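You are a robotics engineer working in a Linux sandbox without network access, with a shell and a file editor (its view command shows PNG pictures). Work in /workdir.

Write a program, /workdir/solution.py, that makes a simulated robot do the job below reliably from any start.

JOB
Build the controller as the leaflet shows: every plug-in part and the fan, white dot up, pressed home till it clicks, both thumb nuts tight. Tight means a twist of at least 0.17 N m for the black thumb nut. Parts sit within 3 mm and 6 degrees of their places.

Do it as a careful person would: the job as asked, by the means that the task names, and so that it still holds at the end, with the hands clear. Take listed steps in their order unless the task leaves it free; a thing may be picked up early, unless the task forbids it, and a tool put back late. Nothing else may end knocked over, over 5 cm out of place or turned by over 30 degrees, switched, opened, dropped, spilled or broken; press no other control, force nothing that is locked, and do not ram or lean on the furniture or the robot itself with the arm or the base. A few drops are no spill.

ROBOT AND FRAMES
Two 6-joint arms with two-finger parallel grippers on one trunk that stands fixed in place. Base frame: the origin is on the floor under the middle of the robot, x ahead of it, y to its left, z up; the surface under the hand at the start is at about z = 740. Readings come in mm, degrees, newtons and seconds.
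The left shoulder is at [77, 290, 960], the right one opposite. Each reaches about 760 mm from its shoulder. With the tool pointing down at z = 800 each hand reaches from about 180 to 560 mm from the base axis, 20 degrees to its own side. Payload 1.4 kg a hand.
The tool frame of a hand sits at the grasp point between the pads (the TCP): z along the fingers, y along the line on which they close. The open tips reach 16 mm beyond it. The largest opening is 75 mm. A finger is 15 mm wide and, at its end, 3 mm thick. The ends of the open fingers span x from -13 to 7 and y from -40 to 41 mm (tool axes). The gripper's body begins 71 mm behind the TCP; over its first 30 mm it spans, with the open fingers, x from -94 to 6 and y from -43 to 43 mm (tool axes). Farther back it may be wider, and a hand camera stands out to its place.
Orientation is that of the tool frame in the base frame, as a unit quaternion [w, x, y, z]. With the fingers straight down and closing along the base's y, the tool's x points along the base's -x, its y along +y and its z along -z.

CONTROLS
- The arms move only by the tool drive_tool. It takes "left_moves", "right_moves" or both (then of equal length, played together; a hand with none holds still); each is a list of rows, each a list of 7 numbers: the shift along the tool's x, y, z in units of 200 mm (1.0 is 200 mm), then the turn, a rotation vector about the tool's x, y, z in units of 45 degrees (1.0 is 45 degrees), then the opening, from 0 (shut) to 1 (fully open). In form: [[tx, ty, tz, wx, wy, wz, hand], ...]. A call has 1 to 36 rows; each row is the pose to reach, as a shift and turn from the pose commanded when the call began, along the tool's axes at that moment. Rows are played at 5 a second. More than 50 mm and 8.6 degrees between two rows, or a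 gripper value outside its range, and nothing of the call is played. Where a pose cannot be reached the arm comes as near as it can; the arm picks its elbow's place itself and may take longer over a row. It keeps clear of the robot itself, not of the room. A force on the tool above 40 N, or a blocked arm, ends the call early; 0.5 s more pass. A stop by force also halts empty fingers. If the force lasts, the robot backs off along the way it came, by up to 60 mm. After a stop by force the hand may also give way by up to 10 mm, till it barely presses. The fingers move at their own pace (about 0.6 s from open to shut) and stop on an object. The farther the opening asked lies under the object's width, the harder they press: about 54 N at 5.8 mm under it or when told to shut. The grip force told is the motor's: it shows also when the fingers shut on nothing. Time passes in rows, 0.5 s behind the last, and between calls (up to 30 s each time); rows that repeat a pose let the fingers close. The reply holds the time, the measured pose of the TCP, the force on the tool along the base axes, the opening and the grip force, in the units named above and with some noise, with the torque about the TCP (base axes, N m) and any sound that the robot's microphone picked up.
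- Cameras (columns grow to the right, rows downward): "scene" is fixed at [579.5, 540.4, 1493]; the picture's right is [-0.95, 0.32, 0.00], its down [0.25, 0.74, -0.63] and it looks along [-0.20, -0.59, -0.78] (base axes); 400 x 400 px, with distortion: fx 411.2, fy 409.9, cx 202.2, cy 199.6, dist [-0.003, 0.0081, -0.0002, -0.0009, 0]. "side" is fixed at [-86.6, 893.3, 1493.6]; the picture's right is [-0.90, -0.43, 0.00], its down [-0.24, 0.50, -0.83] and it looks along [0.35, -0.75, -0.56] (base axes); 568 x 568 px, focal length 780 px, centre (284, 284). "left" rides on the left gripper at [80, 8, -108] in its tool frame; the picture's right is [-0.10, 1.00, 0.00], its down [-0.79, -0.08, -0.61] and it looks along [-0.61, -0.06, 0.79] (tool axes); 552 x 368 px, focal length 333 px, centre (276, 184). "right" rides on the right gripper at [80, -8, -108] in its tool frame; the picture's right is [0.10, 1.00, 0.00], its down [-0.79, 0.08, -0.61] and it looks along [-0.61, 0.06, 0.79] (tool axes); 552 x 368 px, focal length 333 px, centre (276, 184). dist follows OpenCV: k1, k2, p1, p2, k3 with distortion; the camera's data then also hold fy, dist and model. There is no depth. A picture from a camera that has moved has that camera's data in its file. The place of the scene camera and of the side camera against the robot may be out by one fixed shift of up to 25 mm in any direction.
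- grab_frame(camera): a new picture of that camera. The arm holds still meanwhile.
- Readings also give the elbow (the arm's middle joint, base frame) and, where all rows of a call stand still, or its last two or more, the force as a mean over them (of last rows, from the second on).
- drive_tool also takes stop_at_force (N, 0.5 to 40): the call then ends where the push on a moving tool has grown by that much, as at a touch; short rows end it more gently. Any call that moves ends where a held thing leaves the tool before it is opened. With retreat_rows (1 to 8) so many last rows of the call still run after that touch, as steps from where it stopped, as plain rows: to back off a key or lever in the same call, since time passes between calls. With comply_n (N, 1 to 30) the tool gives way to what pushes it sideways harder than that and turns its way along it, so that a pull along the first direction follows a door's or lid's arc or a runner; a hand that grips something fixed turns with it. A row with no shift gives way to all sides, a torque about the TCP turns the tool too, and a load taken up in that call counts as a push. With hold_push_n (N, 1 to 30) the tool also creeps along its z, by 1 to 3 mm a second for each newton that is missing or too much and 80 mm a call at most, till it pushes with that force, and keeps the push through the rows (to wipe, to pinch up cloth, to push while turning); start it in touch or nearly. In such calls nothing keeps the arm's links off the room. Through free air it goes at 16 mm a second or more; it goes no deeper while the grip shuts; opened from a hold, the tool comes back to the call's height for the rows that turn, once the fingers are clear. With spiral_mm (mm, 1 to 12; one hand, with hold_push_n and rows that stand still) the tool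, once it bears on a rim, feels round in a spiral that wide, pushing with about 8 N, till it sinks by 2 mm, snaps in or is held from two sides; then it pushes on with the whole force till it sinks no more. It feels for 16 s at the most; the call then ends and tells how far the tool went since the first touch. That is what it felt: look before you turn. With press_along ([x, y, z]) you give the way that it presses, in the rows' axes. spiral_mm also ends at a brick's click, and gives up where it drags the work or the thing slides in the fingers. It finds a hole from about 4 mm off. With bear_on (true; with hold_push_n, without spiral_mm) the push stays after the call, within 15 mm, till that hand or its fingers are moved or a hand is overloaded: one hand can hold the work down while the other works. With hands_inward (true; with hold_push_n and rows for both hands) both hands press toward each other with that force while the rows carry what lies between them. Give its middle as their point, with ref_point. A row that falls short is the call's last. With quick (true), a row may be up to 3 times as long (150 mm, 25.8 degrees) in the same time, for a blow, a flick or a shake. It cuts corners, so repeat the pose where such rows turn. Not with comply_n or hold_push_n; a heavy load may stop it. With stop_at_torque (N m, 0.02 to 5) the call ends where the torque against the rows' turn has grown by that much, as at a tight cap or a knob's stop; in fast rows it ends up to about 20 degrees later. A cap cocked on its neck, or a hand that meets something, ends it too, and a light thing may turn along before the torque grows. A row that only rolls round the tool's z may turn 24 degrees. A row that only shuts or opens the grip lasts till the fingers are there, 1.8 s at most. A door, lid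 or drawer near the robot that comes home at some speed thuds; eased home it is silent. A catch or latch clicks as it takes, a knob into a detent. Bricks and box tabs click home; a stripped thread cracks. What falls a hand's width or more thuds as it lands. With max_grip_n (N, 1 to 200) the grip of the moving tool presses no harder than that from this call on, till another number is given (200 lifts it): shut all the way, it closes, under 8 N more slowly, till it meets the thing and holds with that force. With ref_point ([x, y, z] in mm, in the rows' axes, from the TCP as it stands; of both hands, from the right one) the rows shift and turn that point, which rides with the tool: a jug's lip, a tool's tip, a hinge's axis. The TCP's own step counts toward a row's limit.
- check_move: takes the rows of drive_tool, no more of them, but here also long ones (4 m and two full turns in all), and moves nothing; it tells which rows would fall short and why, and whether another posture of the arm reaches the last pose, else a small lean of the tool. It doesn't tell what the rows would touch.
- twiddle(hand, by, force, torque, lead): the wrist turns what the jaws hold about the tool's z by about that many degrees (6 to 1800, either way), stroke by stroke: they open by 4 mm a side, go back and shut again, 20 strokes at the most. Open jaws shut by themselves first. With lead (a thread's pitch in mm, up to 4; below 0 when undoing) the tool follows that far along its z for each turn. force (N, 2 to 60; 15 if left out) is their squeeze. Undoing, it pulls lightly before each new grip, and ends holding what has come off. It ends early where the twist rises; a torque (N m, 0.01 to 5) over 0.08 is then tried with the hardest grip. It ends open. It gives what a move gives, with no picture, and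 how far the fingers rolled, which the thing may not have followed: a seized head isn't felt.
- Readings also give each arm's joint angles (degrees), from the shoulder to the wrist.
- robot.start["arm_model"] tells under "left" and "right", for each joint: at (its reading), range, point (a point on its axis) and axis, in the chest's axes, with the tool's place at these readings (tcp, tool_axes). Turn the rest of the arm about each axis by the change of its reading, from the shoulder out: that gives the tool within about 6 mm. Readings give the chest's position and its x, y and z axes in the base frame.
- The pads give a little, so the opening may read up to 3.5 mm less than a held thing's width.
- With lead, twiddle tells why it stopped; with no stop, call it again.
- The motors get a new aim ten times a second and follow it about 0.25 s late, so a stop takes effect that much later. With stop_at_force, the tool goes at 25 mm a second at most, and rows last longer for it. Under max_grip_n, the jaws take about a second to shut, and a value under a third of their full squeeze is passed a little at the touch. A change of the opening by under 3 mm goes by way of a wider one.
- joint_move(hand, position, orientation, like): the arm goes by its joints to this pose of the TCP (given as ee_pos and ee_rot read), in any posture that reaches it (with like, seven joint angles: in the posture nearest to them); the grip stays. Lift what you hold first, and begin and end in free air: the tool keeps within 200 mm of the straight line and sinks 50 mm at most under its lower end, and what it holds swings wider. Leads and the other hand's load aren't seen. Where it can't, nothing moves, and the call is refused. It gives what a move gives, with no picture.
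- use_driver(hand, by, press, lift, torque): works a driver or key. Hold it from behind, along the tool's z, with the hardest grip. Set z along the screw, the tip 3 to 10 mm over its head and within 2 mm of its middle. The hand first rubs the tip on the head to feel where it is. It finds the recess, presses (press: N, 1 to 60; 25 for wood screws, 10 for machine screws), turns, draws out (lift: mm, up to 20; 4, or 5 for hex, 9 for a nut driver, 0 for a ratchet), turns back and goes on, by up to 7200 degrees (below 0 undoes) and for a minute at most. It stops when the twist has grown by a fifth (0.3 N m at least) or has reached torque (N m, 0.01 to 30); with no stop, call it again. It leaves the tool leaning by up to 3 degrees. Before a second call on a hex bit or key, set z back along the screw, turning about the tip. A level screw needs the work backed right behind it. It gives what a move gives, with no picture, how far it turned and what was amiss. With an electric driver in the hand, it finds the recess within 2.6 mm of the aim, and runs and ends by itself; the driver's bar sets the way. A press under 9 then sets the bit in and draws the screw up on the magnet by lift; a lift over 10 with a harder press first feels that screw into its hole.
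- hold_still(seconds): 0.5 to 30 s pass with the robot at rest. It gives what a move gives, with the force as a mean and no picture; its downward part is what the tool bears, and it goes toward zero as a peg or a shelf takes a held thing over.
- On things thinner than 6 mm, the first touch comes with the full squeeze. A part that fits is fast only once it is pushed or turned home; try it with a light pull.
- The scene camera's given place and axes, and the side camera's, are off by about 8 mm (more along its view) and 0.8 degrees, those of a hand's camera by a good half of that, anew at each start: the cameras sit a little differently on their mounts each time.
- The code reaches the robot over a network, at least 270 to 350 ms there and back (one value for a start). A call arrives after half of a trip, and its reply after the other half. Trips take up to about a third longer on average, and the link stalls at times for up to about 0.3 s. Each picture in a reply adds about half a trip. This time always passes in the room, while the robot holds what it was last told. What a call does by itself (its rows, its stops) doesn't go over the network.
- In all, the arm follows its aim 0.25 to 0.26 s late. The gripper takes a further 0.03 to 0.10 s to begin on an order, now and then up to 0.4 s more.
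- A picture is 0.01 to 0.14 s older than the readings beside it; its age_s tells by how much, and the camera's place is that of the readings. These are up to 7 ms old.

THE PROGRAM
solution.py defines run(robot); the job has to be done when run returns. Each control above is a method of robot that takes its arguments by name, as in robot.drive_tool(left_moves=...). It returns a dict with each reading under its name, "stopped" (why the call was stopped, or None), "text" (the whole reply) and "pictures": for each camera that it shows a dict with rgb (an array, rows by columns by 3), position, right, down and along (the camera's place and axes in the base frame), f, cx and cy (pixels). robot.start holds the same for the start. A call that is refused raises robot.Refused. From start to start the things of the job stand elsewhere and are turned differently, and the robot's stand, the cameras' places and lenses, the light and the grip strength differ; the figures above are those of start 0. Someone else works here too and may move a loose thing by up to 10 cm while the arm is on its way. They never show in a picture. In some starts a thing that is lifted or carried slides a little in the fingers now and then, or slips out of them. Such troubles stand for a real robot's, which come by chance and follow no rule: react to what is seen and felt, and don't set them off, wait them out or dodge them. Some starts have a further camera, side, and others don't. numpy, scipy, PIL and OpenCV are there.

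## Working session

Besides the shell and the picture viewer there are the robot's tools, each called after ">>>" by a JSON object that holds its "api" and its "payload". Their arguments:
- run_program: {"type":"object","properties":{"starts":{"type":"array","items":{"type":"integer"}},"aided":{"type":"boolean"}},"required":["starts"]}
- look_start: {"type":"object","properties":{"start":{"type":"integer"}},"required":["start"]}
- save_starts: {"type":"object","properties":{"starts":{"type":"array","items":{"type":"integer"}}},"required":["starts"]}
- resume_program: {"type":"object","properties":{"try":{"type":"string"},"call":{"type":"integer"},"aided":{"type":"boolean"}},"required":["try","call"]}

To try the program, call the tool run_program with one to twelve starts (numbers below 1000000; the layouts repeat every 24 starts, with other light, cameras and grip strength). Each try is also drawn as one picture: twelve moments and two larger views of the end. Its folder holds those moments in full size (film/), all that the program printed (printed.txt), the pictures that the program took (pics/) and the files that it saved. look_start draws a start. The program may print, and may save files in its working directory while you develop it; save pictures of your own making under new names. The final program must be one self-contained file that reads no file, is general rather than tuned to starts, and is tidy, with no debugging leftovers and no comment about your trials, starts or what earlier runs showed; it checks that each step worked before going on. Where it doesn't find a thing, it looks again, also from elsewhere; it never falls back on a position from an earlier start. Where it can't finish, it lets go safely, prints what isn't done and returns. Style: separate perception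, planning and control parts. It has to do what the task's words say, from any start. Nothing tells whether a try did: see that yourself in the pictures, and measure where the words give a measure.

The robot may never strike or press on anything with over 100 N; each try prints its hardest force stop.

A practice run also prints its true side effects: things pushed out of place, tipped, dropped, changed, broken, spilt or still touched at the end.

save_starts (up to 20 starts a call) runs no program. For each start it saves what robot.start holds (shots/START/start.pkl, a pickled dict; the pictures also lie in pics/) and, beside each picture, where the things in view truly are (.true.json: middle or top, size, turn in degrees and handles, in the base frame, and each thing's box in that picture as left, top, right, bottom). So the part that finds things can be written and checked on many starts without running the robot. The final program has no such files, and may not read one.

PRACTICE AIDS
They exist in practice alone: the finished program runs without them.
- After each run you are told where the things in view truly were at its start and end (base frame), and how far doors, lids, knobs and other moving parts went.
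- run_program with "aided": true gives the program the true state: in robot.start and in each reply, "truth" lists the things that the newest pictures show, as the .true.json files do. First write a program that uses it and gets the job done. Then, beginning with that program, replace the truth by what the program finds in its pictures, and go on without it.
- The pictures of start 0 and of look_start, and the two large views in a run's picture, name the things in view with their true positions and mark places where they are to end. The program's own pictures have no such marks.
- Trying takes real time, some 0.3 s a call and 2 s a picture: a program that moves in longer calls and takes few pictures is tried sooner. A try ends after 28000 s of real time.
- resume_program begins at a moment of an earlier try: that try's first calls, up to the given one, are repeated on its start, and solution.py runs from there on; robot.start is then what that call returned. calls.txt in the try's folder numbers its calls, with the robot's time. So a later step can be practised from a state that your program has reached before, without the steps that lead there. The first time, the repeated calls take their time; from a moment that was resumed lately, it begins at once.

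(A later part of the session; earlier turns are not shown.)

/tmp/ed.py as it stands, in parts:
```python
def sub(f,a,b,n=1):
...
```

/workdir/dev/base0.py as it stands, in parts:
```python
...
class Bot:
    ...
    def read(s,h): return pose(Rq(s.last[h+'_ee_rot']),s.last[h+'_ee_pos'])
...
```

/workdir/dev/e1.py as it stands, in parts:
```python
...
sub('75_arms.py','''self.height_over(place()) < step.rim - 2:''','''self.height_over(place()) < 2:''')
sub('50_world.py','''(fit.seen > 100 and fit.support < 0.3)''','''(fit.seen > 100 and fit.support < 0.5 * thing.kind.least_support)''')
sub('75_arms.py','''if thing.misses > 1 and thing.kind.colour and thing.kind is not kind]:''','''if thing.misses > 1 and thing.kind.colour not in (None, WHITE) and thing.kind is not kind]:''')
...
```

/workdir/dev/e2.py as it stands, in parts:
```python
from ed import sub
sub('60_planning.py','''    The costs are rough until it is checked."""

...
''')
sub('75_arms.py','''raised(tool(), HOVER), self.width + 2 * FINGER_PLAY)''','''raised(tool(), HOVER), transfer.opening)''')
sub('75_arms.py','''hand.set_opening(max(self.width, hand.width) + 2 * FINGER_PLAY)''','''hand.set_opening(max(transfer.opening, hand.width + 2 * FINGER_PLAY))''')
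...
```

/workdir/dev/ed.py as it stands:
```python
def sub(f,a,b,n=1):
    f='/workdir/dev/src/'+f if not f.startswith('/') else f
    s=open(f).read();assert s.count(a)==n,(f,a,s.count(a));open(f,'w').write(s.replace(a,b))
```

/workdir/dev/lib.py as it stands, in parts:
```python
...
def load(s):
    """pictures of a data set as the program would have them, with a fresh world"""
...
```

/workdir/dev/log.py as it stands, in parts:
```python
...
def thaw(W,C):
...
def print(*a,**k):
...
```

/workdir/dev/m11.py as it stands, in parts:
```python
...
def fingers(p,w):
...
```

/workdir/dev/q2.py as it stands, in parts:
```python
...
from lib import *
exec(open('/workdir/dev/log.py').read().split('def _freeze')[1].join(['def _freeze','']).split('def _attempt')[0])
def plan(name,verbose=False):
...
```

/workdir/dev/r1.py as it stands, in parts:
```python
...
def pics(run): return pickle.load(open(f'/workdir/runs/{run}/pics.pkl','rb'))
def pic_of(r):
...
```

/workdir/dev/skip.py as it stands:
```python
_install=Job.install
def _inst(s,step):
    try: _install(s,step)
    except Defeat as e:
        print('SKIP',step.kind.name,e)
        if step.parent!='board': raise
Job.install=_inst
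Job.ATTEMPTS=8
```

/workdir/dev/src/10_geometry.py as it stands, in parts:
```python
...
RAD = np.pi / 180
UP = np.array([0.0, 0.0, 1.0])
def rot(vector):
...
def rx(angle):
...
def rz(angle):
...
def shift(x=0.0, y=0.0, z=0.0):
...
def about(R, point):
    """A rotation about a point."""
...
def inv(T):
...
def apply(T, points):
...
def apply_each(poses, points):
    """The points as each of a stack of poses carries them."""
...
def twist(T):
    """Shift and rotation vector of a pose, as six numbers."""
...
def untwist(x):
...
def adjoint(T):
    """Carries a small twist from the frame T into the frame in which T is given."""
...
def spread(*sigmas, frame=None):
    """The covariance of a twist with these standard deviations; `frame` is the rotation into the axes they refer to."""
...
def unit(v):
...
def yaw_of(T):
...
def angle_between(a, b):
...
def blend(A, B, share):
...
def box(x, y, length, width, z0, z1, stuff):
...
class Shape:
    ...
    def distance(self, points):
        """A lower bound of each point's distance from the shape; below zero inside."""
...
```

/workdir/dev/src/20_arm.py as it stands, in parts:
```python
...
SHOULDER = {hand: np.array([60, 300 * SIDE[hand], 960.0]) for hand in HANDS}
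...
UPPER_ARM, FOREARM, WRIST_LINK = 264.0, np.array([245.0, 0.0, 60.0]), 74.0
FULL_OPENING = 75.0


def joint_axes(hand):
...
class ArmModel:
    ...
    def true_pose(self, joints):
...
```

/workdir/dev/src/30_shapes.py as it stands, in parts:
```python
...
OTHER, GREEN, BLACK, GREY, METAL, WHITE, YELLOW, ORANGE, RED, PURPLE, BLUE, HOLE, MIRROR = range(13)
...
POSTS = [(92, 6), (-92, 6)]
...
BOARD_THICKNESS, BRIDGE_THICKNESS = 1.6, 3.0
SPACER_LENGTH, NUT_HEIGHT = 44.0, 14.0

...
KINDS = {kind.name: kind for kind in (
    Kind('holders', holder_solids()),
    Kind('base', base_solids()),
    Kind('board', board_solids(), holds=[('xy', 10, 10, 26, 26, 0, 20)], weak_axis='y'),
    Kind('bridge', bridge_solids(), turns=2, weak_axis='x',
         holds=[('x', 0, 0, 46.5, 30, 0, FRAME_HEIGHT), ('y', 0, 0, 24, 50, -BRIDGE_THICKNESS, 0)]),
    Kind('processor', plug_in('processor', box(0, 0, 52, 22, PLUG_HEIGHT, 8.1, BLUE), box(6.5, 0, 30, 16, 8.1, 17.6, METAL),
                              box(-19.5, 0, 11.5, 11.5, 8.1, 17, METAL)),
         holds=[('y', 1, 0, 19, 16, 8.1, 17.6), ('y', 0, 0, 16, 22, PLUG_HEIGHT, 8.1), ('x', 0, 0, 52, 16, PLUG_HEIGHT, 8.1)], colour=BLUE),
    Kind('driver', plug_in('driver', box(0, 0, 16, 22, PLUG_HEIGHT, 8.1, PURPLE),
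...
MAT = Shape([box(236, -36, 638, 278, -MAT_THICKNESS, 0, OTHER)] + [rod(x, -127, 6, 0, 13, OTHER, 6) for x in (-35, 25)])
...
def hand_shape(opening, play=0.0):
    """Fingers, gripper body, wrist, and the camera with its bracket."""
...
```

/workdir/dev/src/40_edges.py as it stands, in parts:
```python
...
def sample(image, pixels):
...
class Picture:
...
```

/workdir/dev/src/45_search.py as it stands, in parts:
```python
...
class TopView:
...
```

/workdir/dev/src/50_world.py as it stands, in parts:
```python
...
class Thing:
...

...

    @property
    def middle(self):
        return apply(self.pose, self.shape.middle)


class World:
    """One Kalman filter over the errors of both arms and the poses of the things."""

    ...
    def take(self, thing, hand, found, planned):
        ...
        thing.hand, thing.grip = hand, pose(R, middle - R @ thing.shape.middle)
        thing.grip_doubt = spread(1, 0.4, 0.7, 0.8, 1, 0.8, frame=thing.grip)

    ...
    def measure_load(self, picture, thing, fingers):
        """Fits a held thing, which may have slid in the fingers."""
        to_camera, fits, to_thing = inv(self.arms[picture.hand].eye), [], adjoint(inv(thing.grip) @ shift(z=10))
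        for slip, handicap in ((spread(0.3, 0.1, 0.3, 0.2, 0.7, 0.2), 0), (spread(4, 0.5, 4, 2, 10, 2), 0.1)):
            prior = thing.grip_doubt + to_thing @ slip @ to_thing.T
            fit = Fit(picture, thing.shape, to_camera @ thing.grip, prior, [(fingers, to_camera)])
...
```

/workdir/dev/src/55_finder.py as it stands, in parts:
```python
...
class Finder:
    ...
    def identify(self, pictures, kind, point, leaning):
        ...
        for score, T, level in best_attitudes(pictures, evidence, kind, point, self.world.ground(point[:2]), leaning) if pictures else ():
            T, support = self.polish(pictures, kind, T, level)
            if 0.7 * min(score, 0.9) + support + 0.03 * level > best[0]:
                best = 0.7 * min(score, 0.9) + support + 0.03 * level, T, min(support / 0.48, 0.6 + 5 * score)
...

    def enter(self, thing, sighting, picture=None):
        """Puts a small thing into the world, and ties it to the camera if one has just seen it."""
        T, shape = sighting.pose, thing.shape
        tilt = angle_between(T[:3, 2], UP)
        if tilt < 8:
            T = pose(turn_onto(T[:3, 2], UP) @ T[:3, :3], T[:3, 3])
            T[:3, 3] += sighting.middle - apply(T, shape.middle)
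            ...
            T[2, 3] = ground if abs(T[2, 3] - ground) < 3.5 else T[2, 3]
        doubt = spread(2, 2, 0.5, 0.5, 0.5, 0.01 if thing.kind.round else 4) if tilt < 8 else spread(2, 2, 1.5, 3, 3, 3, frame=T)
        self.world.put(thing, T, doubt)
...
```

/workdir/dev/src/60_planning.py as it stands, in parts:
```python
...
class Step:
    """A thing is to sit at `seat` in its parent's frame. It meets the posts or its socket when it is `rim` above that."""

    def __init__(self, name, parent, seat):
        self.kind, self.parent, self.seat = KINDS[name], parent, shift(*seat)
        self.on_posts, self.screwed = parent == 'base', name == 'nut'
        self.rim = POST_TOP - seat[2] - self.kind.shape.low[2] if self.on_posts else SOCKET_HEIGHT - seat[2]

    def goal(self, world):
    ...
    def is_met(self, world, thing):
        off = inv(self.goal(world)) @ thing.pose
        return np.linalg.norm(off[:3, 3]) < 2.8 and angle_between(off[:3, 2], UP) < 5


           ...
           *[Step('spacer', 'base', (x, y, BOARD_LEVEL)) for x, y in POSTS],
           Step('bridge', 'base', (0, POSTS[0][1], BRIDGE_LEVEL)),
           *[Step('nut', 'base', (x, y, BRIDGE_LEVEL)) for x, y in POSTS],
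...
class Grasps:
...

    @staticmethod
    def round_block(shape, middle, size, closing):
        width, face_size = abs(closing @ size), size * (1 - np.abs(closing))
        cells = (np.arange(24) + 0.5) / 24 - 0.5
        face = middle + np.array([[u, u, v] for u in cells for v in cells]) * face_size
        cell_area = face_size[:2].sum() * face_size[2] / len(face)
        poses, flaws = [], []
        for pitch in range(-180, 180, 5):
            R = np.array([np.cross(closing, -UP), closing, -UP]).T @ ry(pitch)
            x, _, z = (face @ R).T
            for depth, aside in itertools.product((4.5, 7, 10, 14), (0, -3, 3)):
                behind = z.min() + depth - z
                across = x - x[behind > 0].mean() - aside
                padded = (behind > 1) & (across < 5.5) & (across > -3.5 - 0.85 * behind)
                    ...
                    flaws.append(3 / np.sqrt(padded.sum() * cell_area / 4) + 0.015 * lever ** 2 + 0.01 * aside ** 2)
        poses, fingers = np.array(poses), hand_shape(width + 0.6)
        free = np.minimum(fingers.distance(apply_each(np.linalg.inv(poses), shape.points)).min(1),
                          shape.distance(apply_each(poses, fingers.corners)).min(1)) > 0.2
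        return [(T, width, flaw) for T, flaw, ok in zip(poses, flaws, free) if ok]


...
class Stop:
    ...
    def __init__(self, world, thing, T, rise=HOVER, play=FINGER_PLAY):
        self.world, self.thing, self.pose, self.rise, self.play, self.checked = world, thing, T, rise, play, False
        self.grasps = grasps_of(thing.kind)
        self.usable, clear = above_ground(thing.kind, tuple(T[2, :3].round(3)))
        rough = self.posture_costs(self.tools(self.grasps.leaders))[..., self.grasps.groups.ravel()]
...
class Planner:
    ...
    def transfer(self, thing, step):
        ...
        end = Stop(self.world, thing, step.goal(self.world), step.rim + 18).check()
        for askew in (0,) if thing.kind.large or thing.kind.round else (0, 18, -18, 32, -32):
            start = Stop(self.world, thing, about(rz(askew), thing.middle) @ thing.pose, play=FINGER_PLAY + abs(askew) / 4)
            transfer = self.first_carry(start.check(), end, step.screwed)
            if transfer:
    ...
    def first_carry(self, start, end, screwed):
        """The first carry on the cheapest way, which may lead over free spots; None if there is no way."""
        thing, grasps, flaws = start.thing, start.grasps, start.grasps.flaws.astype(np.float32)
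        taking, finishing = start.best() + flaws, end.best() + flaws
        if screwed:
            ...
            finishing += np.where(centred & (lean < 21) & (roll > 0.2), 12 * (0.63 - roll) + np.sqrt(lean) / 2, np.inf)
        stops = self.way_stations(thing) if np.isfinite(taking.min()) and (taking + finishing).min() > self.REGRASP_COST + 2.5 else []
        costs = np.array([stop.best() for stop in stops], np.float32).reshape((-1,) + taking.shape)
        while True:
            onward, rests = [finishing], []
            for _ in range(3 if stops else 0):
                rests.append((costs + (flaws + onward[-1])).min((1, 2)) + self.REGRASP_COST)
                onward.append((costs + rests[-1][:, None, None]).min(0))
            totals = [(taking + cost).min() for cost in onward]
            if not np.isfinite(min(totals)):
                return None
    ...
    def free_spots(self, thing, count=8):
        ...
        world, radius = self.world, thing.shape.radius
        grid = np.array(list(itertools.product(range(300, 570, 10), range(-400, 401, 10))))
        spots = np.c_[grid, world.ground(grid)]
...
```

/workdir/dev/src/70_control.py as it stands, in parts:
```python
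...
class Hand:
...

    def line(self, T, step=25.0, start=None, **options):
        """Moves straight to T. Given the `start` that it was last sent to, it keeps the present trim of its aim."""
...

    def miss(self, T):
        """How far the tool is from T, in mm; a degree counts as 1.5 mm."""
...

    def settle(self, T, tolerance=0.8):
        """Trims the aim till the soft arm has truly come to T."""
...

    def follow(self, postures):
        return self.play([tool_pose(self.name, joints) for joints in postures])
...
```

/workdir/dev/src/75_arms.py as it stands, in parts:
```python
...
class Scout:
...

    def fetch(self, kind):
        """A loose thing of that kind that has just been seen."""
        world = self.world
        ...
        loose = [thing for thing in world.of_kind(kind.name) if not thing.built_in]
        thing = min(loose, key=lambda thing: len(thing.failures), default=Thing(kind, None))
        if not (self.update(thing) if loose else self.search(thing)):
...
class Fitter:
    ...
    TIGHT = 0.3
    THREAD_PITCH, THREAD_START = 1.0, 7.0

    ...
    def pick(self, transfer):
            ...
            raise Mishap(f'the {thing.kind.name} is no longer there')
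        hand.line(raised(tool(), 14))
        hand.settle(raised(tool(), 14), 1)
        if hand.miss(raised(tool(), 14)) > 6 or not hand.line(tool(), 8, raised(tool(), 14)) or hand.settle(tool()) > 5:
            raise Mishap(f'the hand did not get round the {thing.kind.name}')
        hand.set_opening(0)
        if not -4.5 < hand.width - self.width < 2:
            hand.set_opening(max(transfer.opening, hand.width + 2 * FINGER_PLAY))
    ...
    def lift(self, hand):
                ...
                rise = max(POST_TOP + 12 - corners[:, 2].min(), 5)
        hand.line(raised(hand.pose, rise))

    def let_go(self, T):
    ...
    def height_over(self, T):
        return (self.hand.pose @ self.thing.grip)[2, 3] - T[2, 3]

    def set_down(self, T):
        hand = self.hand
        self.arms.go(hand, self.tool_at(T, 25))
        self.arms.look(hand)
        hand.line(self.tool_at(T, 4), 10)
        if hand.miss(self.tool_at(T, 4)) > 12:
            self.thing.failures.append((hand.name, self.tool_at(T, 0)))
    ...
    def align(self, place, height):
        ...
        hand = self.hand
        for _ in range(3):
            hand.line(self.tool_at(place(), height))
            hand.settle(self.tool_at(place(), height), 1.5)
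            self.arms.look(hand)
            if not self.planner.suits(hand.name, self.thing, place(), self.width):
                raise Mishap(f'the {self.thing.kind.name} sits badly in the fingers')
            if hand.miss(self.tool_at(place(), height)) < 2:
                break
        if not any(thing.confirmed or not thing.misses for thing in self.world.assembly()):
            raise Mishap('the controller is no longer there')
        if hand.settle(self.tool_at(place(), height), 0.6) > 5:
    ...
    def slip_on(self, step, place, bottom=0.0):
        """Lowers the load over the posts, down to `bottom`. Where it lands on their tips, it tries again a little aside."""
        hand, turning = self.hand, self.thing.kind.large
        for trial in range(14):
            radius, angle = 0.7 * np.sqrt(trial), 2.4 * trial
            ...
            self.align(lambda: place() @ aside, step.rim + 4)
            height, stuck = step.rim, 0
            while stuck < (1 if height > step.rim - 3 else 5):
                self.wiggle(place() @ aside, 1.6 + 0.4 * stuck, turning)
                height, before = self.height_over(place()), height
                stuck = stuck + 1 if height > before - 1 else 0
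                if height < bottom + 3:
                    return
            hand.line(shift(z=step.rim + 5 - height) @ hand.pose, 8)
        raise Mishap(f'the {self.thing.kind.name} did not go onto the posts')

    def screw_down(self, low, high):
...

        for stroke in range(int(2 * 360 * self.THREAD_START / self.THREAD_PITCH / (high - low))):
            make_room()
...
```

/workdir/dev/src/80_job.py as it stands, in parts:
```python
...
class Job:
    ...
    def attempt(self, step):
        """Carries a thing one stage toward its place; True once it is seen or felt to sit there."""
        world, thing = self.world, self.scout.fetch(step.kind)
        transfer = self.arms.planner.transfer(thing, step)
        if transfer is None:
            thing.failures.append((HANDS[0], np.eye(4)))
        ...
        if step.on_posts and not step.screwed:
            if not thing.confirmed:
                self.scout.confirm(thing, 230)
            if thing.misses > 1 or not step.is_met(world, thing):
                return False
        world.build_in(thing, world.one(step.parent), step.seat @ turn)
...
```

```bash
cd /workdir/dev; cp -r src src_022; cat > /tmp/e.py <<'E'
import sys;sys.path.insert(0,'/workdir/dev')
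from ed import sub
C,A,P,W,S,F,J='70_control.py','75_arms.py','60_planning.py','50_world.py','30_shapes.py','55_finder.py','80_job.py'
s=open('/workdir/dev/src/'+C).read()
a=s.index("    def line(self, T, step=25.0, start=None");b=s.index("    def miss(self, T):")
s=s[:a]+'''    def line(self, T, step=25.0):
        """Moves straight to T; the aim keeps its present lead over the soft arm."""
        start, lead = self.pose, inv(self.reading) @ self.aim
        way = twist(inv(start) @ T)
        count = int(max(np.linalg.norm(way[:3]) / step, np.linalg.norm(way[3:]) / 6)) + 1
        return self.play([self.reading_at(blend(start, T, k / count)) @ lead for k in range(1, count + 1)])

'''+s[b:]
a=s.index("    def settle(self");b=s.index("    def follow(self")
s=s[:a]+'''    def settle(self, T, tolerance=0.8, rounds=2):
        """Trims the aim till the soft arm has truly come to T. Returns by how much it misses."""
        for _ in range(rounds):
            miss = self.miss(T)
            gain = min(1, 12 / miss) if miss > 4 else 0.55
            if miss < tolerance or not self.play([self.aim @ untwist(gain * twist(inv(self.reading) @ self.reading_at(T)))]):
                break
        return self.miss(T)

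    def move(self, T, tolerance, step=25.0):
        """Moves straight to a pose in free air. Returns by how much it misses."""
        return self.settle(T, tolerance, 3) if self.line(T, step) else self.miss(T)

'''+s[b:]
open('/workdir/dev/src/'+C,'w').write(s)
sub(C,'''    @property
    def torque(self):''','''    @property
    def give(self):
        """How far the arm bends upward, unseen by its readings, under the force with which it presses."""
        return max(self.link.reply[self.name + '_wrist_force'][2], 0) / ARM_STIFFNESS

    @property
    def torque(self):''')
sub('20_arm.py',"FULL_OPENING = 75.0\n","FULL_OPENING = 75.0\nARM_STIFFNESS = 3.1\n")
sub(A,'''        hand.line(raised(tool(), 14))
        hand.settle(raised(tool(), 14), 1)
        if hand.miss(raised(tool(), 14)) > 6 or not hand.line(tool(), 8, raised(tool(), 14)) or hand.settle(tool()) > 5:
            raise Mishap(f'the hand did not get round the {thing.kind.name}')
        hand.set_opening(0)
        if not''','''        if hand.move(raised(tool(), 14), 1) > 6 or not hand.line(tool(), 8) or hand.miss(tool()) > 7 or hand.settle(tool()) > 5:
            raise Mishap(f'the hand did not get round the {thing.kind.name}')
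        hand.set_opening(0)
        if hand.width - self.width > 2:
            hand.set_opening(hand.width + 2 * FINGER_PLAY)
            hand.move(raised(hand.pose, 3), 1)
            hand.set_opening(0)
        if not''')
sub(A,"        hand.line(raised(hand.pose, rise))\n","        hand.move(raised(hand.pose, rise), 6)\n")
sub(A,'''        return (self.hand.pose @ self.thing.grip)[2, 3] - T[2, 3]
''','''        return (self.hand.pose @ self.thing.grip)[2, 3] - T[2, 3]

    def offset_from(self, T):
        return np.linalg.norm((self.hand.pose @ self.thing.grip - T)[:2, 3])

    def draw_up(self, T, height):
        self.hand.move(shift(z=height - self.height_over(T)) @ self.hand.pose, 2.5, 8)
''')
sub(A,'''            hand.line(self.tool_at(place(), height))
            hand.settle(self.tool_at(place(), height), 1.5)
''','''            hand.move(self.tool_at(place(), height), 1.5)
''')
sub(A,'''        for _ in range(3):
            self.align(place, step.rim + 5)
            hand.line(self.tool_at(place(), step.rim + 2))
            hand.push(25, spiral_mm=3)
            if self.link.clicks == clicks and self.height_over(place()) < 2:
                hand.push(30, [np.eye(4)] * 10)
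            if self.link.clicks > clicks:
                return
            hand.line(shift(z=step.rim + 5 - self.height_over(place())) @ hand.pose)
''','''        for spiral in (3, 4.5, 6):
            self.align(place, step.rim + 4)
            hand.push(25, spiral_mm=spiral)
            if self.link.clicks == clicks and self.height_over(place()) + hand.give < 3.5:
                hand.push(30, [np.eye(4)] * 10)
            if self.link.clicks > clicks:
                return
            self.draw_up(place(), step.rim + 5)
''')
sub(A,'''        """Lowers the load over the posts, down to `bottom`. Where it lands on their tips, it tries again a little aside."""''',
'''        """Lowers the load over the posts, down to `bottom`. Where it lands on them or beside them, it tries again a little aside."""''')
sub(A,'''            height, stuck = step.rim, 0
            while stuck < (1 if height > step.rim - 3 else 5):
                self.wiggle(place() @ aside, 1.6 + 0.4 * stuck, turning)
                height, before = self.height_over(place()), height
                stuck = stuck + 1 if height > before - 1 else 0
                if height < bottom + 3:
                    return
            hand.line(shift(z=step.rim + 5 - height) @ hand.pose, 8)
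''','''            height, stuck, beside = step.rim, 0, False
            while height > bottom + step.play / 2 and stuck < (1 if height > step.rim - 3 else 6) and not beside:
                self.wiggle(place() @ aside, 1.6 + 0.4 * stuck, turning)
                height, before = self.height_over(place()), height
                stuck, beside = stuck + 1 if height > before - 1 else 0, self.offset_from(place()) > 5
            if height < bottom + step.play + 1 and not beside:
                return
            self.draw_up(place(), step.rim + 5)
''')
sub(A,"        hand, turning = self.hand, self.thing.kind.large\n","        turning = self.thing.kind.large\n")
sub(A,"THREAD_PITCH, THREAD_START = 1.0, 7.0","THREAD_PITCH, THREAD_START = 1.0, 6.0")
sub(A,"int(2 * 360 * self.THREAD_START","int(2.5 * 360 * self.THREAD_START")
# steps
sub(P,'''    """A thing is to sit at `seat` in its parent's frame. It meets the posts or its socket when it is `rim` above that."""

    def __init__(self, name, parent, seat):
        self.kind, self.parent, self.seat = KINDS[name], parent, shift(*seat)
''','''    """A thing is to sit at `seat` in its parent's frame. It meets the posts or its socket when it is `rim` above that.

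    If it seems to be more than `play` too high, it has caught on something, such as the shoulder of a post."""

    def __init__(self, name, parent, seat, play=4.0):
        self.kind, self.parent, self.seat, self.play = KINDS[name], parent, shift(*seat), play
''')
sub(P,'''        off = inv(self.goal(world)) @ thing.pose
        return np.linalg.norm(off[:3, 3]) < 2.8 and angle_between(off[:3, 2], UP) < 5
''','''        """Whether the thing is seen in its place. The more often it has been put there, the more the pictures may be off."""
        off, corners = inv(self.goal(world)) @ thing.pose, thing.shape.corners
        rise = np.abs(apply(off, corners) - corners)[:, 2].max()
        return np.linalg.norm(off[:2, 3]) < 2.8 and rise < self.play + 0.5 * max(len(thing.failures) - 1, 0)
''')
sub(P,"Step('bridge', 'base', (0, POSTS[0][1], BRIDGE_LEVEL))","Step('bridge', 'base', (0, POSTS[0][1], BRIDGE_LEVEL), play=2.2)")
sub(S,"SPACER_LENGTH, NUT_HEIGHT = 44.0, 14.0","SPACER_LENGTH, NUT_HEIGHT = 44.5, 14.0")
sub(S,"box(6.5, 0, 30, 16, 8.1, 17.6, METAL)","box(6.5, 0, 30, 17.6, 8.1, 17.6, METAL)")
sub(S,"('y', 1, 0, 19, 16, 8.1, 17.6)","('y', 1, 0, 19, 17.6, 8.1, 17.6)")
sub(P,'''        poses, fingers = np.array(poses), hand_shape(width + 0.6)
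        free = np.minimum(fingers.distance(apply_each(np.linalg.inv(poses), shape.points)).min(1),
                          shape.distance(apply_each(poses, fingers.corners)).min(1)) > 0.2
        return [(T, width, flaw) for T, flaw, ok in zip(poses, flaws, free) if ok]
''','''        fingers = hand_shape(width + 0.6)

        def free(tools):
            return np.minimum(fingers.distance(apply_each(np.linalg.inv(tools), shape.points)).min(1),
                              shape.distance(apply_each(tools, fingers.corners)).min(1)) > 0.2

        flaws = flaws + 0.4 * ~free(np.array(poses) @ shift(z=3))
        return [(T, width, flaw) for T, flaw, ok in zip(poses, flaws, free(np.array(poses))) if ok]
''')
sub(P,"range(300, 570, 10)","range(330, 570, 10)")
# upright before the last carry
sub(P,'''        self.grasps = grasps_of(thing.kind)
''','''        self.grasps, self.upright = grasps_of(thing.kind), T[2, 2] > 0.997 or thing.kind.large and T[2, 2] > 0
''')
sub(P,'''        stops = self.way_stations(thing) if np.isfinite(taking.min()) and (taking + finishing).min() > self.REGRASP_COST + 2.5 else []
        costs = np.array([stop.best() for stop in stops], np.float32).reshape((-1,) + taking.shape)
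''','''        direct = (taking + finishing).min() if start.upright else np.inf
        stops = self.way_stations(thing) if np.isfinite(taking.min()) and direct > self.REGRASP_COST + 2.5 else []
        costs = np.array([stop.best() for stop in stops], np.float32).reshape((-1,) + taking.shape)
        as_last = np.array([0 if stop.upright else np.inf for stop in stops], np.float32)
''')
sub(P,'''            for _ in range(3 if stops else 0):
                rests.append((costs + (flaws + onward[-1])).min((1, 2)) + self.REGRASP_COST)
''','''            for penalty in (as_last, 0, 0, 0) if stops else ():
                rests.append((costs + (flaws + onward[-1])).min((1, 2)) + self.REGRASP_COST + penalty)
''')
sub(P,"            totals = [(taking + cost).min() for cost in onward]\n","            totals = [direct] + [(taking + cost).min() for cost in onward[1:]]\n")
sub(P,'''        """The first carry on the cheapest way, which may lead over free spots; None if there is no way."""''',
'''        """The first carry on the cheapest way, which may lead over free spots; None if there is no way.

        The last carry sets out from an upright thing, so that its tilt in the fingers is known."""''')
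sub(P,'''        for askew in (0,) if thing.kind.large or thing.kind.round else (0, 18, -18, 32, -32):
            start = Stop(self.world, thing, about(rz(askew), thing.middle) @ thing.pose, play=FINGER_PLAY + abs(askew) / 4)
''','''        outward = unit((thing.middle - (SHOULDER['left'] + SHOULDER['right']) / 2) * [1, 1, 0])
        turns = [axis * angle for angle in (18, -18, 32, -32) for axis in (UP, outward)] if not thing.kind.large else []
        for askew in [np.zeros(3)] + turns:
            start = Stop(self.world, thing, about(rot(askew), thing.middle) @ thing.pose, play=FINGER_PLAY + np.linalg.norm(askew) / 4)
''')
# load
sub(W,"thing.grip_doubt = spread(1, 0.4, 0.7, 0.8, 1, 0.8, frame=thing.grip)","thing.grip_doubt = spread(1, 0.4, 0.9, 0.6, 1 if thing.kind.large else 0.5, 0.8, frame=thing.grip)")
sub(W,'''        """Fits a held thing, which may have slid in the fingers."""
        to_camera, fits, to_thing = inv(self.arms[picture.hand].eye), [], adjoint(inv(thing.grip) @ shift(z=10))
        for slip, handicap in ((spread(0.3, 0.1, 0.3, 0.2, 0.7, 0.2), 0), (spread(4, 0.5, 4, 2, 10, 2), 0.1)):
''','''        """Fits a held thing. It may have slid down in the fingers; a large one may also have swung."""
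        arm, fits, to_thing = self.arms[picture.hand], [], adjoint(inv(thing.grip) @ shift(z=10))
        to_camera, fall = inv(arm.eye), np.r_[arm.true_pose(picture.joints)[2, :3] * [4, 0, 4], 0, 0, 0]
        creep, swing = (0.7, 10) if thing.kind.large else (0.2, 1.5)
        for slip, handicap in ((spread(0.3, 0.1, 0.3, 0.1, creep, 0.2), 0), (spread(1.8, 0.5, 1.8, 1, swing, 2) + np.outer(fall, fall), 0.1)):
''')
# entering
sub(F,'''        tilt = angle_between(T[:3, 2], UP)
        if tilt < 8:
''','''        upright = angle_between(T[:3, 2], UP) < (6.5 if self.could_lean(thing, T) else 25)
        if upright:
''')
sub(F,"4) if tilt < 8 else spread","4) if upright else spread")
sub(F,'''    def enter(self, thing, sighting''','''    def could_lean(self, thing, T):
        """Whether a thing at T is close to the mat's edge or to anything else."""
        world, inside = self.world, self.world.inside_mat(apply(T, thing.shape.corners))
        others = [(shape, P) for shape, P in world.obstacles([thing]) + world.rests if shape is not MAT]
        points = apply(T, thing.shape.points)
        return inside.min() < 3 and inside.max() > -3 or any(shape.distance(apply(inv(P), points)).min() < 3 for shape, P in others)

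    def enter(self, thing, sighting''')
sub(F,'''            T, support = self.polish(pictures, kind, T, level)
''','''            T, support = self.polish(pictures, kind, self.dot_first(pictures, kind, T) if WHITE in stuffs else T, level)
''')
sub(F,'''    @staticmethod
    def closest(''','''    @staticmethod
    def dot_first(pictures, kind, T):
        """The pose of a dark thing with a pale dot on its top, turned over if the pictures show that dot on the other side."""
        turned, ring, votes = T @ about(rx(180), kind.shape.middle), np.array([rz(angle)[0] for angle in range(0, 360, 20)]), 0.0
        for picture, (P, sign) in itertools.product(pictures, ((T, 1), (turned, -1))):
            X = inv(picture.camera) @ P @ shift(z=kind.shape.high[2])
            inner, outer = (np.percentile(np.log(sample(picture.smooth, picture.project(apply(X, radius * ring))).mean(1) + 10), share)
                            for radius, share in ((4, 70), (14, 40)))
            votes += sign * max(-unit(X[:3, 3]) @ X[:3, 2] - 0.2, 0) * np.clip(inner - outer - 0.35, -0.35, 0.35)
        return T if votes >= 0 else turned

    @staticmethod
    def closest(''')
sub(J,'''        transfer = self.arms.planner.transfer(thing, step)
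''','''        if step.on_posts and not step.screwed and step.is_met(world, thing):
            world.build_in(thing, world.one(step.parent), step.seat)
            return True
        transfer = self.arms.planner.transfer(thing, step)
''')
sub(J,'''            if not thing.confirmed:
                self.scout.confirm(thing, 230)
            if thing.misses > 1 or not step.is_met(world, thing):
''','''            if not ((thing.confirmed or self.scout.confirm(thing, 230)) and step.is_met(world, thing)):
''')
E
python3 /tmp/e.py && python3 build.py aid.py log.py skip.py; cat q2.py lib.py | head -90
```

```text
2349 lines
# plans the whole job offline in stored worlds
from lib import *
exec(open('/workdir/dev/log.py').read().split('def _freeze')[1].join(['def _freeze','']).split('def _attempt')[0])
def plan(name,verbose=False):
    C=pickle.load(open(name,'rb'));W=World();thaw(W,C);W.fixtures[0]=(TRUNK,np.eye(4));PL=Planner(W);t0=time.time()
    for step in LEAFLET[-C['left']:]:
        loose=[t for t in W.of_kind(step.kind.name) if not t.built_in]
        if not loose: print('  missing',step.kind.name);continue
        th=loose[0]
        for k in range(5):
            t=time.time();tr=PL.transfer(th,step);t=time.time()-t
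            if tr is None: print('  NO WAY',th.kind.name,th.middle.round(),'tilt %.0f'%angle_between(th.pose[:3,2],UP));break
            T=th.pose@tr.take@tr.grasp;E=tr.target@tr.leave@tr.grasp;q=W.arms[tr.hand].joints_for(np.array([T,E]))
            room=[clearance(hand_shape(tr.width,FINGER_PLAY),X[None],W.obstacles([th]),8)[0] for X in(T,E)]
            if verbose or not tr.final or k or strain(q).max()>1.2 or min(room)<0:
                print(f'  {th.kind.name} {th.middle.round()} tilt{angle_between(th.pose[:3,2],UP):.0f} {tr.hand} w{tr.width} lean{angle_between(T[:3,2],-UP):.0f}/{angle_between(E[:3,2],-UP):.0f} strain{strain(q).round(1)} room{np.round(room,1)}',
                  'final' if tr.final else f'-> {tr.target[:3,3].round()} tilt{angle_between(tr.target[:3,2],UP):.0f}',f'{t:.0f}s')
            th.pose=tr.target@tr.leave
            if tr.final: break
        th.pose=step.goal(W);W.build_in(th,W.one(step.parent),step.seat)
    print(name,f'{time.time()-t0:.0f}s',flush=True)
if __name__=='__main__':
    for s in sys.argv[1:] or DATA: plan(f'/workdir/dev/w{s}.pkl' if str(s).isdigit() else s)
import glob,sys,pickle,time
for _f in sorted(glob.glob('/workdir/dev/src/*.py')): exec(compile(open(_f).read(),_f,'exec'))
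from sheet import sheet
from scipy.optimize import least_squares
np.set_printoptions(precision=2,suppress=True,linewidth=170)
def camT(p):
    R=np.array([p['right'],p['down'],p['along']]).T;u,_,v=np.linalg.svd(R)
    return pose(u@v,p['position'])
def zoom(pic,outs,Xs,s=3,pad=12,bb=None,gamma=.7,size=None):
    ats=[o.locate(X)[1] for o,X in zip(outs,Xs)]
    if bb is None:
        al=np.vstack(ats);lo=np.maximum(al.min(0)-pad,0).astype(int);hi=np.minimum(al.max(0)+pad,[551,367]).astype(int)
    else: lo,hi=np.array(bb[:2]).astype(int).clip(0),np.array(bb[2:]).astype(int)
    im=(255*(pic.rgb[lo[1]:hi[1],lo[0]:hi[0]].clip(0,255)/255)**gamma).astype(np.uint8)
    if size: s=min(size[0]/im.shape[1],size[1]/im.shape[0])
    im=cv2.resize(im,None,fx=s,fy=s,interpolation=cv2.INTER_CUBIC)
    for o,X,at in zip(outs,Xs,ats):
        e=np.abs(o.misfit(X)[0]) if hasattr(o,'found') else np.zeros(len(at));t=o.trust if hasattr(o,'found') else np.ones(len(at))
        for p,ee,tt in zip(at,e,t):
            cv2.circle(im,tuple(int(v) for v in ((p-lo+.5)*s-.5)*16),16,(255,255,0) if ee<.6 and tt>.1 else (255,0,0),-1,cv2.LINE_AA,4)
    return im
DATA=[26,30,32,33,34,36,42,43,45,46]
def data(s): return pickle.load(open(f'/workdir/runs/019_start{s}/data.pkl','rb'))
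def crop(rec,P,mm=40,size=110):
    p=Picture(rec['data']);c=apply(inv(rec['camera']),P);u=p.project(c);r=mm*p.f/c[2]
    M=np.array([[2*r/size,0,u[0]-r],[0,2*r/size,u[1]-r]]);return cv2.warpAffine(rec['data']['rgb'],M,(size,size),flags=cv2.INTER_CUBIC|cv2.WARP_INVERSE_MAP)
def load(s):
    """pictures of a data set as the program would have them, with a fresh world"""
    D=data(s);W=World();P=[]
    for h in HANDS: W.arms[h].eye=D['arms'][h][1]
    for r in D['recs']:
        p=Picture(r['data']);p.hand,p.opening,p.tag,p.truth,p.good_camera=r['hand'],r['opening'],r['tag'],r['truth'],r['camera']
        p.joints=joints_for(p.hand,p.camera@inv(camera_mount(p.hand)));P.append(p)
    return D,W,P
exec(open('/workdir/dev/aid.py').read())
def setup(s):
    D,W,P=load(s);W,cf=pickle.load(open(f'/tmp/setup{s}.pkl','rb'))
    for t in W.things: t.kind=KINDS[t.kind.name];t.shape=t.kind.shape
    W.fixtures=[(TRUNK,np.eye(4))]
    for p,(c,f) in zip(P,cf): p.camera,p.free=c,f
    tw=dict(D['world']);G=W.one('base').pose@inv(tw['base'])
    return D,W,P,G
def mosaic(P,cell=2,z=745):
    V=TopView(P,cell);tot=0;n=1e-6
    for p in P:
        px,sh=V.pixels(p,z);tot=tot+sample(p.rgb,px)*sh[...,None];n=n+sh[...,None]
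    return V,np.ascontiguousarray((tot/n).astype(np.uint8))
```

```bash
cd /workdir/dev; cat > /tmp/e.py <<'E'
import sys;sys.path.insert(0,'/workdir/dev')
from ed import sub
C,A,P,W,S,F,J='70_control.py','75_arms.py','60_planning.py','50_world.py','30_shapes.py','55_finder.py','80_job.py'
sub(J,'''            if not ((thing.confirmed or self.scout.confirm(thing, 230)) and step.is_met(world, thing)):
''','''            if not thing.confirmed:
                self.scout.confirm(thing, 230)
            if thing.misses > 1 or not step.is_met(world, thing):
''')
sub(J,"self.scout.fetch(step.kind)","self.scout.fetch(step.kind, step.goal(self.world)[:2, 3])")
sub(A,'''    def fetch(self, kind):
        """A loose thing of that kind that has just been seen."""''','''    def fetch(self, kind, place):
        """A loose thing of that kind that has just been seen; above all one that is in the way at its place."""''')
sub(A,"key=lambda thing: len(thing.failures), default","key=lambda thing: (np.linalg.norm(thing.middle[:2] - place) > 25, len(thing.failures)), default")
E
python3 /tmp/e.py; grep -n "== \|no way" ../runs/022_start56/log.txt | head -14; ls ../runs/022_start56/*.pkl | head -30
```

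```text
28:== board c26 t36 cpu22
39:== processor c48 t97 cpu26
49:== processor c70 t143 cpu31
63:== driver c102 t196 cpu36
77:== driver c132 t244 cpu41
91:== driver c167 t300 cpu47
96:PRINT Trying again: there is no way to take the driver.
97:== driver c172 t308 cpu49
102:PRINT Trying again: there is no way to take the driver.
103:== driver c177 t315 cpu50
108:PRINT Trying again: there is no way to take the driver.
109:== driver c182 t322 cpu52
114:PRINT Trying again: there is no way to take the driver.
115:== driver c187 t328 cpu53
../runs/022_start56/pics.pkl
../runs/022_start56/state102.pkl
../runs/022_start56/state132.pkl
../runs/022_start56/state167.pkl
../runs/022_start56/state172.pkl
../runs/022_start56/state177.pkl
../runs/022_start56/state182.pkl
../runs/022_start56/state187.pkl
../runs/022_start56/state192.pkl
../runs/022_start56/state197.pkl
../runs/022_start56/state202.pkl
../runs/022_start56/state207.pkl
../runs/022_start56/state241.pkl
../runs/022_start56/state26.pkl
../runs/022_start56/state267.pkl
../runs/022_start56/state300.pkl
../runs/022_start56/state328.pkl
../runs/022_start56/state377.pkl
../runs/022_start56/state402.pkl
../runs/022_start56/state421.pkl
../runs/022_start56/state454.pkl
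../runs/022_start56/state48.pkl
../runs/022_start56/state542.pkl
../runs/022_start56/state561.pkl
../runs/022_start56/state674.pkl
../runs/022_start56/state70.pkl
```

```bash
cd /workdir/dev; timeout 400 python3 q2.py ../runs/022_start56/state172.pkl 26 30 2>&1 | cut -c1-170
```

```text
  NO WAY driver [716.  31. 748.] tilt 178
  fuse [418. 228. 743.] tilt93 left w19.0 lean12/15 strain[0. 0.] room[1.4 2.3] -> [410. 220. 743.] tilt90 5s
  fuse [410. 230. 743.] tilt90 left w19.0 lean35/55 strain[0.1 0.1] room[1.9 3.8] -> [330. -80. 740.] tilt0 2s
  fuse [330. -80. 750.] tilt0 right w6.0 lean5/5 strain[0. 0.] room[8.  3.7] final 0s
  nut [ 713. -368.  747.] tilt0 right w23.7 lean45/45 strain[0.2 0. ] room[4.3 5.3] -> [330.  70. 740.] tilt0 10s
  nut [330.  70. 747.] tilt0 left w23.7 lean15/15 strain[0.  0.1] room[5.6 5.6] final 3s
../runs/022_start56/state172.pkl 34s
  processor [636. 103. 755.] tilt21 left w17.6 lean33/55 strain[0.4 0.6] room[7.1 5. ] -> [330. 190. 740.] tilt0 4s
  processor [330. 190. 749.] tilt0 right w17.6 lean25/25 strain[0.2 0. ] room[8.  2.2] final 0s
/workdir/dev/w26.pkl 26s
  processor [324. 242. 749.] tilt0 left w52.0 lean10/10 strain[0.1 0. ] room[4.4 4.1] -> [410. 400. 740.] tilt0 4s
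  processor [410. 400. 749.] tilt0 left w17.6 lean15/15 strain[0.  0.2] room[8.  4.4] final 0s
  terminal [341. 242. 747.] tilt91 left w16.0 lean36/55 strain[0.2 0. ] room[1.5 8. ] -> [ 330. -180.  740.] tilt0 1s
  terminal [ 330. -180.  751.] tilt0 right w12.3 lean0/0 strain[0. 0.] room[8.  5.1] final 0s
  nut [ 312. -272.  747.] tilt0 right w23.7 lean0/0 strain[0.1 0. ] room[6.8 6.8] -> [330. -10. 740.] tilt0 10s
  nut [330. -10. 747.] tilt0 left w23.7 lean0/0 strain[0.  0.1] room[3.8 3.8] final 5s
/workdir/dev/w30.pkl 33s
```

```bash
cd /workdir/dev; cat > /tmp/a.py <<'E'
import sys;sys.path.insert(0,'/workdir/dev')
from r1 import *
import re
for s in range(48,60):
    run=f'022_start{s}';L=open(f'/workdir/runs/{run}/log.txt').read().splitlines()
    i=next((i for i,l in enumerate(L) if l.startswith('== fan')),None)
    if i is None: continue
    ks=[int(re.search(r'look#(\d+)',l).group(1)) for l in L[i:i+4] if 'look#' in l][:2]
    P=pics(run);T=next(T for n,T,h,b in P[ks[-1]+1]['things'] if n=='fan');kind=KINDS['fan']
    if T[2,2]<0: T=T@about(rx(180),kind.shape.middle)
    ps=[pic_of(P[k]) for k in ks];ring=np.array([rz(a)[0] for a in range(0,360,20)]);out=[]
    for p in ps:
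        X=inv(p.camera)@T@shift(z=19.5)
        out.append([np.percentile(np.log(sample(p.smooth,p.project(apply(X,r*ring))).mean(1)+10),q) for r,q in((4,70),(14,40))])
    print(s,np.round(np.diff(out),2).ravel(),[Finder.dot_first(ps,kind,X@shift(2,-2,0))[2,2].round() for X in(T,T@about(rx(180),kind.shape.middle))])
E
timeout 200 python3 /tmp/a.py
```

```text
48 [-2.25 -2.6 ] [np.float64(1.0), np.float64(1.0)]
49 [-2.46 -2.61] [np.float64(1.0), np.float64(1.0)]
50 [-2.14 -2.77] [np.float64(1.0), np.float64(1.0)]
51 [-2.27 -2.51] [np.float64(1.0), np.float64(1.0)]
52 [-2.42 -2.44] [np.float64(1.0), np.float64(1.0)]
53 [-2.32 -2.67] [np.float64(1.0), np.float64(1.0)]
54 [-2.54 -2.25] [np.float64(1.0), np.float64(1.0)]
55 [-2.31 -2.47] [np.float64(1.0), np.float64(1.0)]
56 [-2.19 -2.67] [np.float64(1.0), np.float64(1.0)]
57 [-2.38 -2.53] [np.float64(1.0), np.float64(1.0)]
58 [-2.15 -2.48] [np.float64(1.0), np.float64(1.0)]
59 [-2.41 -2.64] [np.float64(1.0), np.float64(1.0)]
```

```bash
cd /workdir/dev; sed -i 's/np.clip(inner - outer - 0.35, -0.35, 0.35)/np.clip(inner - outer - 0.9, -0.9, 0.9)/' src/55_finder.py; cat > /tmp/a.py <<'E'
import sys;sys.path.insert(0,'/workdir/dev')
from q2 import *
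C=pickle.load(open('/workdir/runs/022_start56/state172.pkl','rb'));W=World();thaw(W,C);PL=Planner(W)
th=[t for t in W.of_kind('driver') if not t.built_in][0]
print(th.pose,W.inside_mat(th.middle),[ (sh.radius.round(),T[:3,3].round(),yaw_of(T)) for sh,T in W.fixtures])
print([(t.kind.name,t.middle.round()) for t in W.things])
print('holders',W.one('holders').pose)
for ang in (0,18,-18,32,-32,45,-45,60,-60):
  for yaw in (0,20,-20):
    outward = unit((th.middle - (SHOULDER['left'] + SHOULDER['right']) / 2) * [1, 1, 0])
    st=Stop(W,th,about(rot(outward*ang)@rz(yaw),th.middle)@th.pose,play=6)
    tools=st.tools();c=st.posture_costs(tools[st.usable]);ok=np.isfinite(c).any(0)
    if not ok.any(): print(ang,yaw,'unreachable');continue
    T=tools[st.usable][ok];w=np.broadcast_to(st.grasps.widths,st.usable.shape)[st.usable][ok]
    rooms={}
    for nm,obs in (('table',[]),('mat',[(MAT,W.one('holders').pose)]),('fix',W.fixtures),('things',[(t.shape,t.pose) for t in W.things if t is not th]),('all',W.obstacles([th]))):
        r=np.zeros(len(T))
        for ww in np.unique(w): r[w==ww]=clearance(hand_shape(ww,6),T[w==ww],obs,8)
        rooms[nm]=r
    k=rooms['all'].argmax()
    print(ang,yaw,len(T),'lean',np.round(np.arccos(-T[:,2,2]).min()/RAD),{n:round(r[k],1) for n,r in rooms.items()},'lean',round(angle_between(T[k,:3,2],-UP)),'w',w[k],T[k,:3,2].round(2))
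E
timeout 300 python3 /tmp/a.py
```

```text
[[  0.99  -0.14  -0.03 716.51]
 [ -0.14  -0.99   0.01  31.34]
 [ -0.03  -0.01  -1.   757.79]
 [  0.     0.     0.     1.  ]] -42.921368079404374 [(np.float64(465.0), array([0., 0., 0.]), np.float64(0.0)), (np.float64(265.0), array([ 736., -115.,  740.]), np.float64(-3.5339226722717285)), (np.float64(149.0), array([0., 0., 0.]), np.float64(0.0)), (np.float64(174.0), array([0., 0., 0.]), np.float64(0.0))]
[('holders', array([570., 117., 752.])), ('board', array([464., -82., 776.])), ('base', array([464., -82., 788.])), ('bridge', array([ 425., -317.,  761.])), ('fan', array([ 529., -320.,  759.])), ('nut', array([ 529., -378.,  756.])), ('nut', array([ 713., -368.,  747.])), ('fuse', array([418., 228., 743.])), ('relay', array([410.,  78., 760.])), ('terminal', array([316.,  90., 750.])), ('terminal', array([ 339., -164.,  751.])), ('spacer', array([ 384., -110.,  762.])), ('spacer', array([ 349., -219.,  762.])), ('processor', array([499., -38., 777.])), ('driver', array([433., -15., 778.])), ('driver', array([432., -51., 778.])), ('driver', array([716.,  31., 748.]))]
holders [[ -0.02   1.     0.   571.95]
 [ -1.    -0.02  -0.   119.64]
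 [ -0.    -0.     1.   749.02]
 [  0.     0.     0.     1.  ]]
0 0 18 lean 58.0 {'table': np.float64(-7.5), 'mat': np.float64(-7.5), 'fix': np.float64(-7.5), 'things': np.float64(-7.5), 'all': np.float64(-7.5)} lean 58 w 22.0 [ 0.84 -0.12 -0.53]
0 20 unreachable
0 -20 20 lean 53.0 {'table': np.float64(-7.5), 'mat': np.float64(-7.5), 'fix': np.float64(-7.5), 'things': np.float64(-7.5), 'all': np.float64(-7.5)} lean 58 w 22.0 [ 0.75 -0.4  -0.53]
18 0 9 lean 66.0 {'table': np.float64(-31.1), 'mat': np.float64(-31.1), 'fix': np.float64(-31.1), 'things': np.float64(-31.1), 'all': np.float64(-31.1)} lean 66 w 22.0 [ 0.91 -0.01 -0.41]
18 20 6 lean 63.0 {'table': np.float64(-22.0), 'mat': np.float64(-22.0), 'fix': np.float64(-22.0), 'things': np.float64(-22.0), 'all': np.float64(-22.0)} lean 63 w 22.0 [ 0.82  0.33 -0.46]
18 -20 25 lean 55.0 {'table': np.float64(-5.6), 'mat': np.float64(-5.6), 'fix': np.float64(-5.6), 'things': np.float64(-5.6), 'all': np.float64(-5.6)} lean 55 w 22.0 [ 0.78 -0.26 -0.57]
-18 0 24 lean 54.0 {'table': np.float64(6.5), 'mat': np.float64(1.0), 'fix': np.float64(6.5), 'things': np.float64(-3.2), 'all': np.float64(-3.2)} lean 54 w 16.0 [ 0.75 -0.3  -0.59]
-18 20 26 lean 57.0 {'table': np.float64(-5.2), 'mat': np.float64(-5.2), 'fix': np.float64(-5.2), 'things': np.float64(-5.2), 'all': np.float64(-5.2)} lean 57 w 22.0 [ 0.84  0.01 -0.55]
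-18 -20 17 lean 59.0 {'table': np.float64(-6.0), 'mat': np.float64(-6.0), 'fix': np.float64(-6.0), 'things': np.float64(-6.0), 'all': np.float64(-6.0)} lean 59 w 16.0 [ 0.67 -0.53 -0.52]
32 0 15 lean 62.0 {'table': np.float64(-12.3), 'mat': np.float64(-12.3), 'fix': np.float64(-12.3), 'things': np.float64(-12.3), 'all': np.float64(-12.3)} lean 62 w 22.0 [ 0.87  0.14 -0.47]
32 20 6 lean 64.0 {'table': np.float64(-19.0), 'mat': np.float64(-19.0), 'fix': np.float64(-19.0), 'things': np.float64(-19.0), 'all': np.float64(-19.0)} lean 64 w 22.0 [ 0.77  0.47 -0.44]
32 -20 22 lean 55.0 {'table': np.float64(-2.1), 'mat': np.float64(-4.4), 'fix': np.float64(-2.1), 'things': np.float64(-4.1), 'all': np.float64(-4.4)} lean 55 w 22.0 [ 0.81 -0.17 -0.57]
-32 0 28 lean 56.0 {'table': np.float64(2.6), 'mat': np.float64(-1.0), 'fix': np.float64(2.6), 'things': np.float64(-4.3), 'all': np.float64(-4.3)} lean 56 w 16.0 [ 0.69 -0.46 -0.55]
-32 20 32 lean 51.0 {'table': np.float64(2.8), 'mat': np.float64(2.8), 'fix': np.float64(2.8), 'things': np.float64(2.8), 'all': np.float64(2.8)} lean 51 w 16.0 [ 0.74 -0.22 -0.63]
-32 -20 5 lean 64.0 {'table': np.float64(-23.9), 'mat': np.float64(-23.9), 'fix': np.float64(-23.9), 'things': np.float64(-23.9), 'all': np.float64(-23.9)} lean 64 w 22.0 [ 0.62 -0.65 -0.44]
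45 0 19 lean 58.0 {'table': np.float64(-6.9), 'mat': np.float64(-6.9), 'fix': np.float64(-6.9), 'things': np.float64(-6.9), 'all': np.float64(-6.9)} lean 64 w 22.0 [ 0.86  0.25 -0.44]
45 20 unreachable
45 -20 19 lean 56.0 {'table': np.float64(-5.9), 'mat': np.float64(-5.9), 'fix': np.float64(-5.9), 'things': np.float64(-5.9), 'all': np.float64(-5.9)} lean 60 w 22.0 [ 0.85 -0.17 -0.5 ]
-45 0 17 lean 61.0 {'table': np.float64(-5.7), 'mat': np.float64(-5.7), 'fix': np.float64(-5.7), 'things': np.float64(-5.7), 'all': np.float64(-5.7)} lean 65 w 16.0 [ 0.7  -0.57 -0.43]
-45 20 46 lean 53.0 {'table': np.float64(-0.3), 'mat': np.float64(-0.3), 'fix': np.float64(-0.3), 'things': np.float64(-0.3), 'all': np.float64(-0.3)} lean 53 w 16.0 [ 0.69 -0.4  -0.6 ]
-45 -20 unreachable
60 0 unreachable
60 20 unreachable
60 -20 28 lean 60.0 {'table': np.float64(-6.8), 'mat': np.float64(-6.8), 'fix': np.float64(-6.8), 'things': np.float64(-6.8), 'all': np.float64(-6.8)} lean 65 w 22.0 [ 0.87 -0.26 -0.42]
-60 0 unreachable
-60 20 unreachable
-60 -20 unreachable
```

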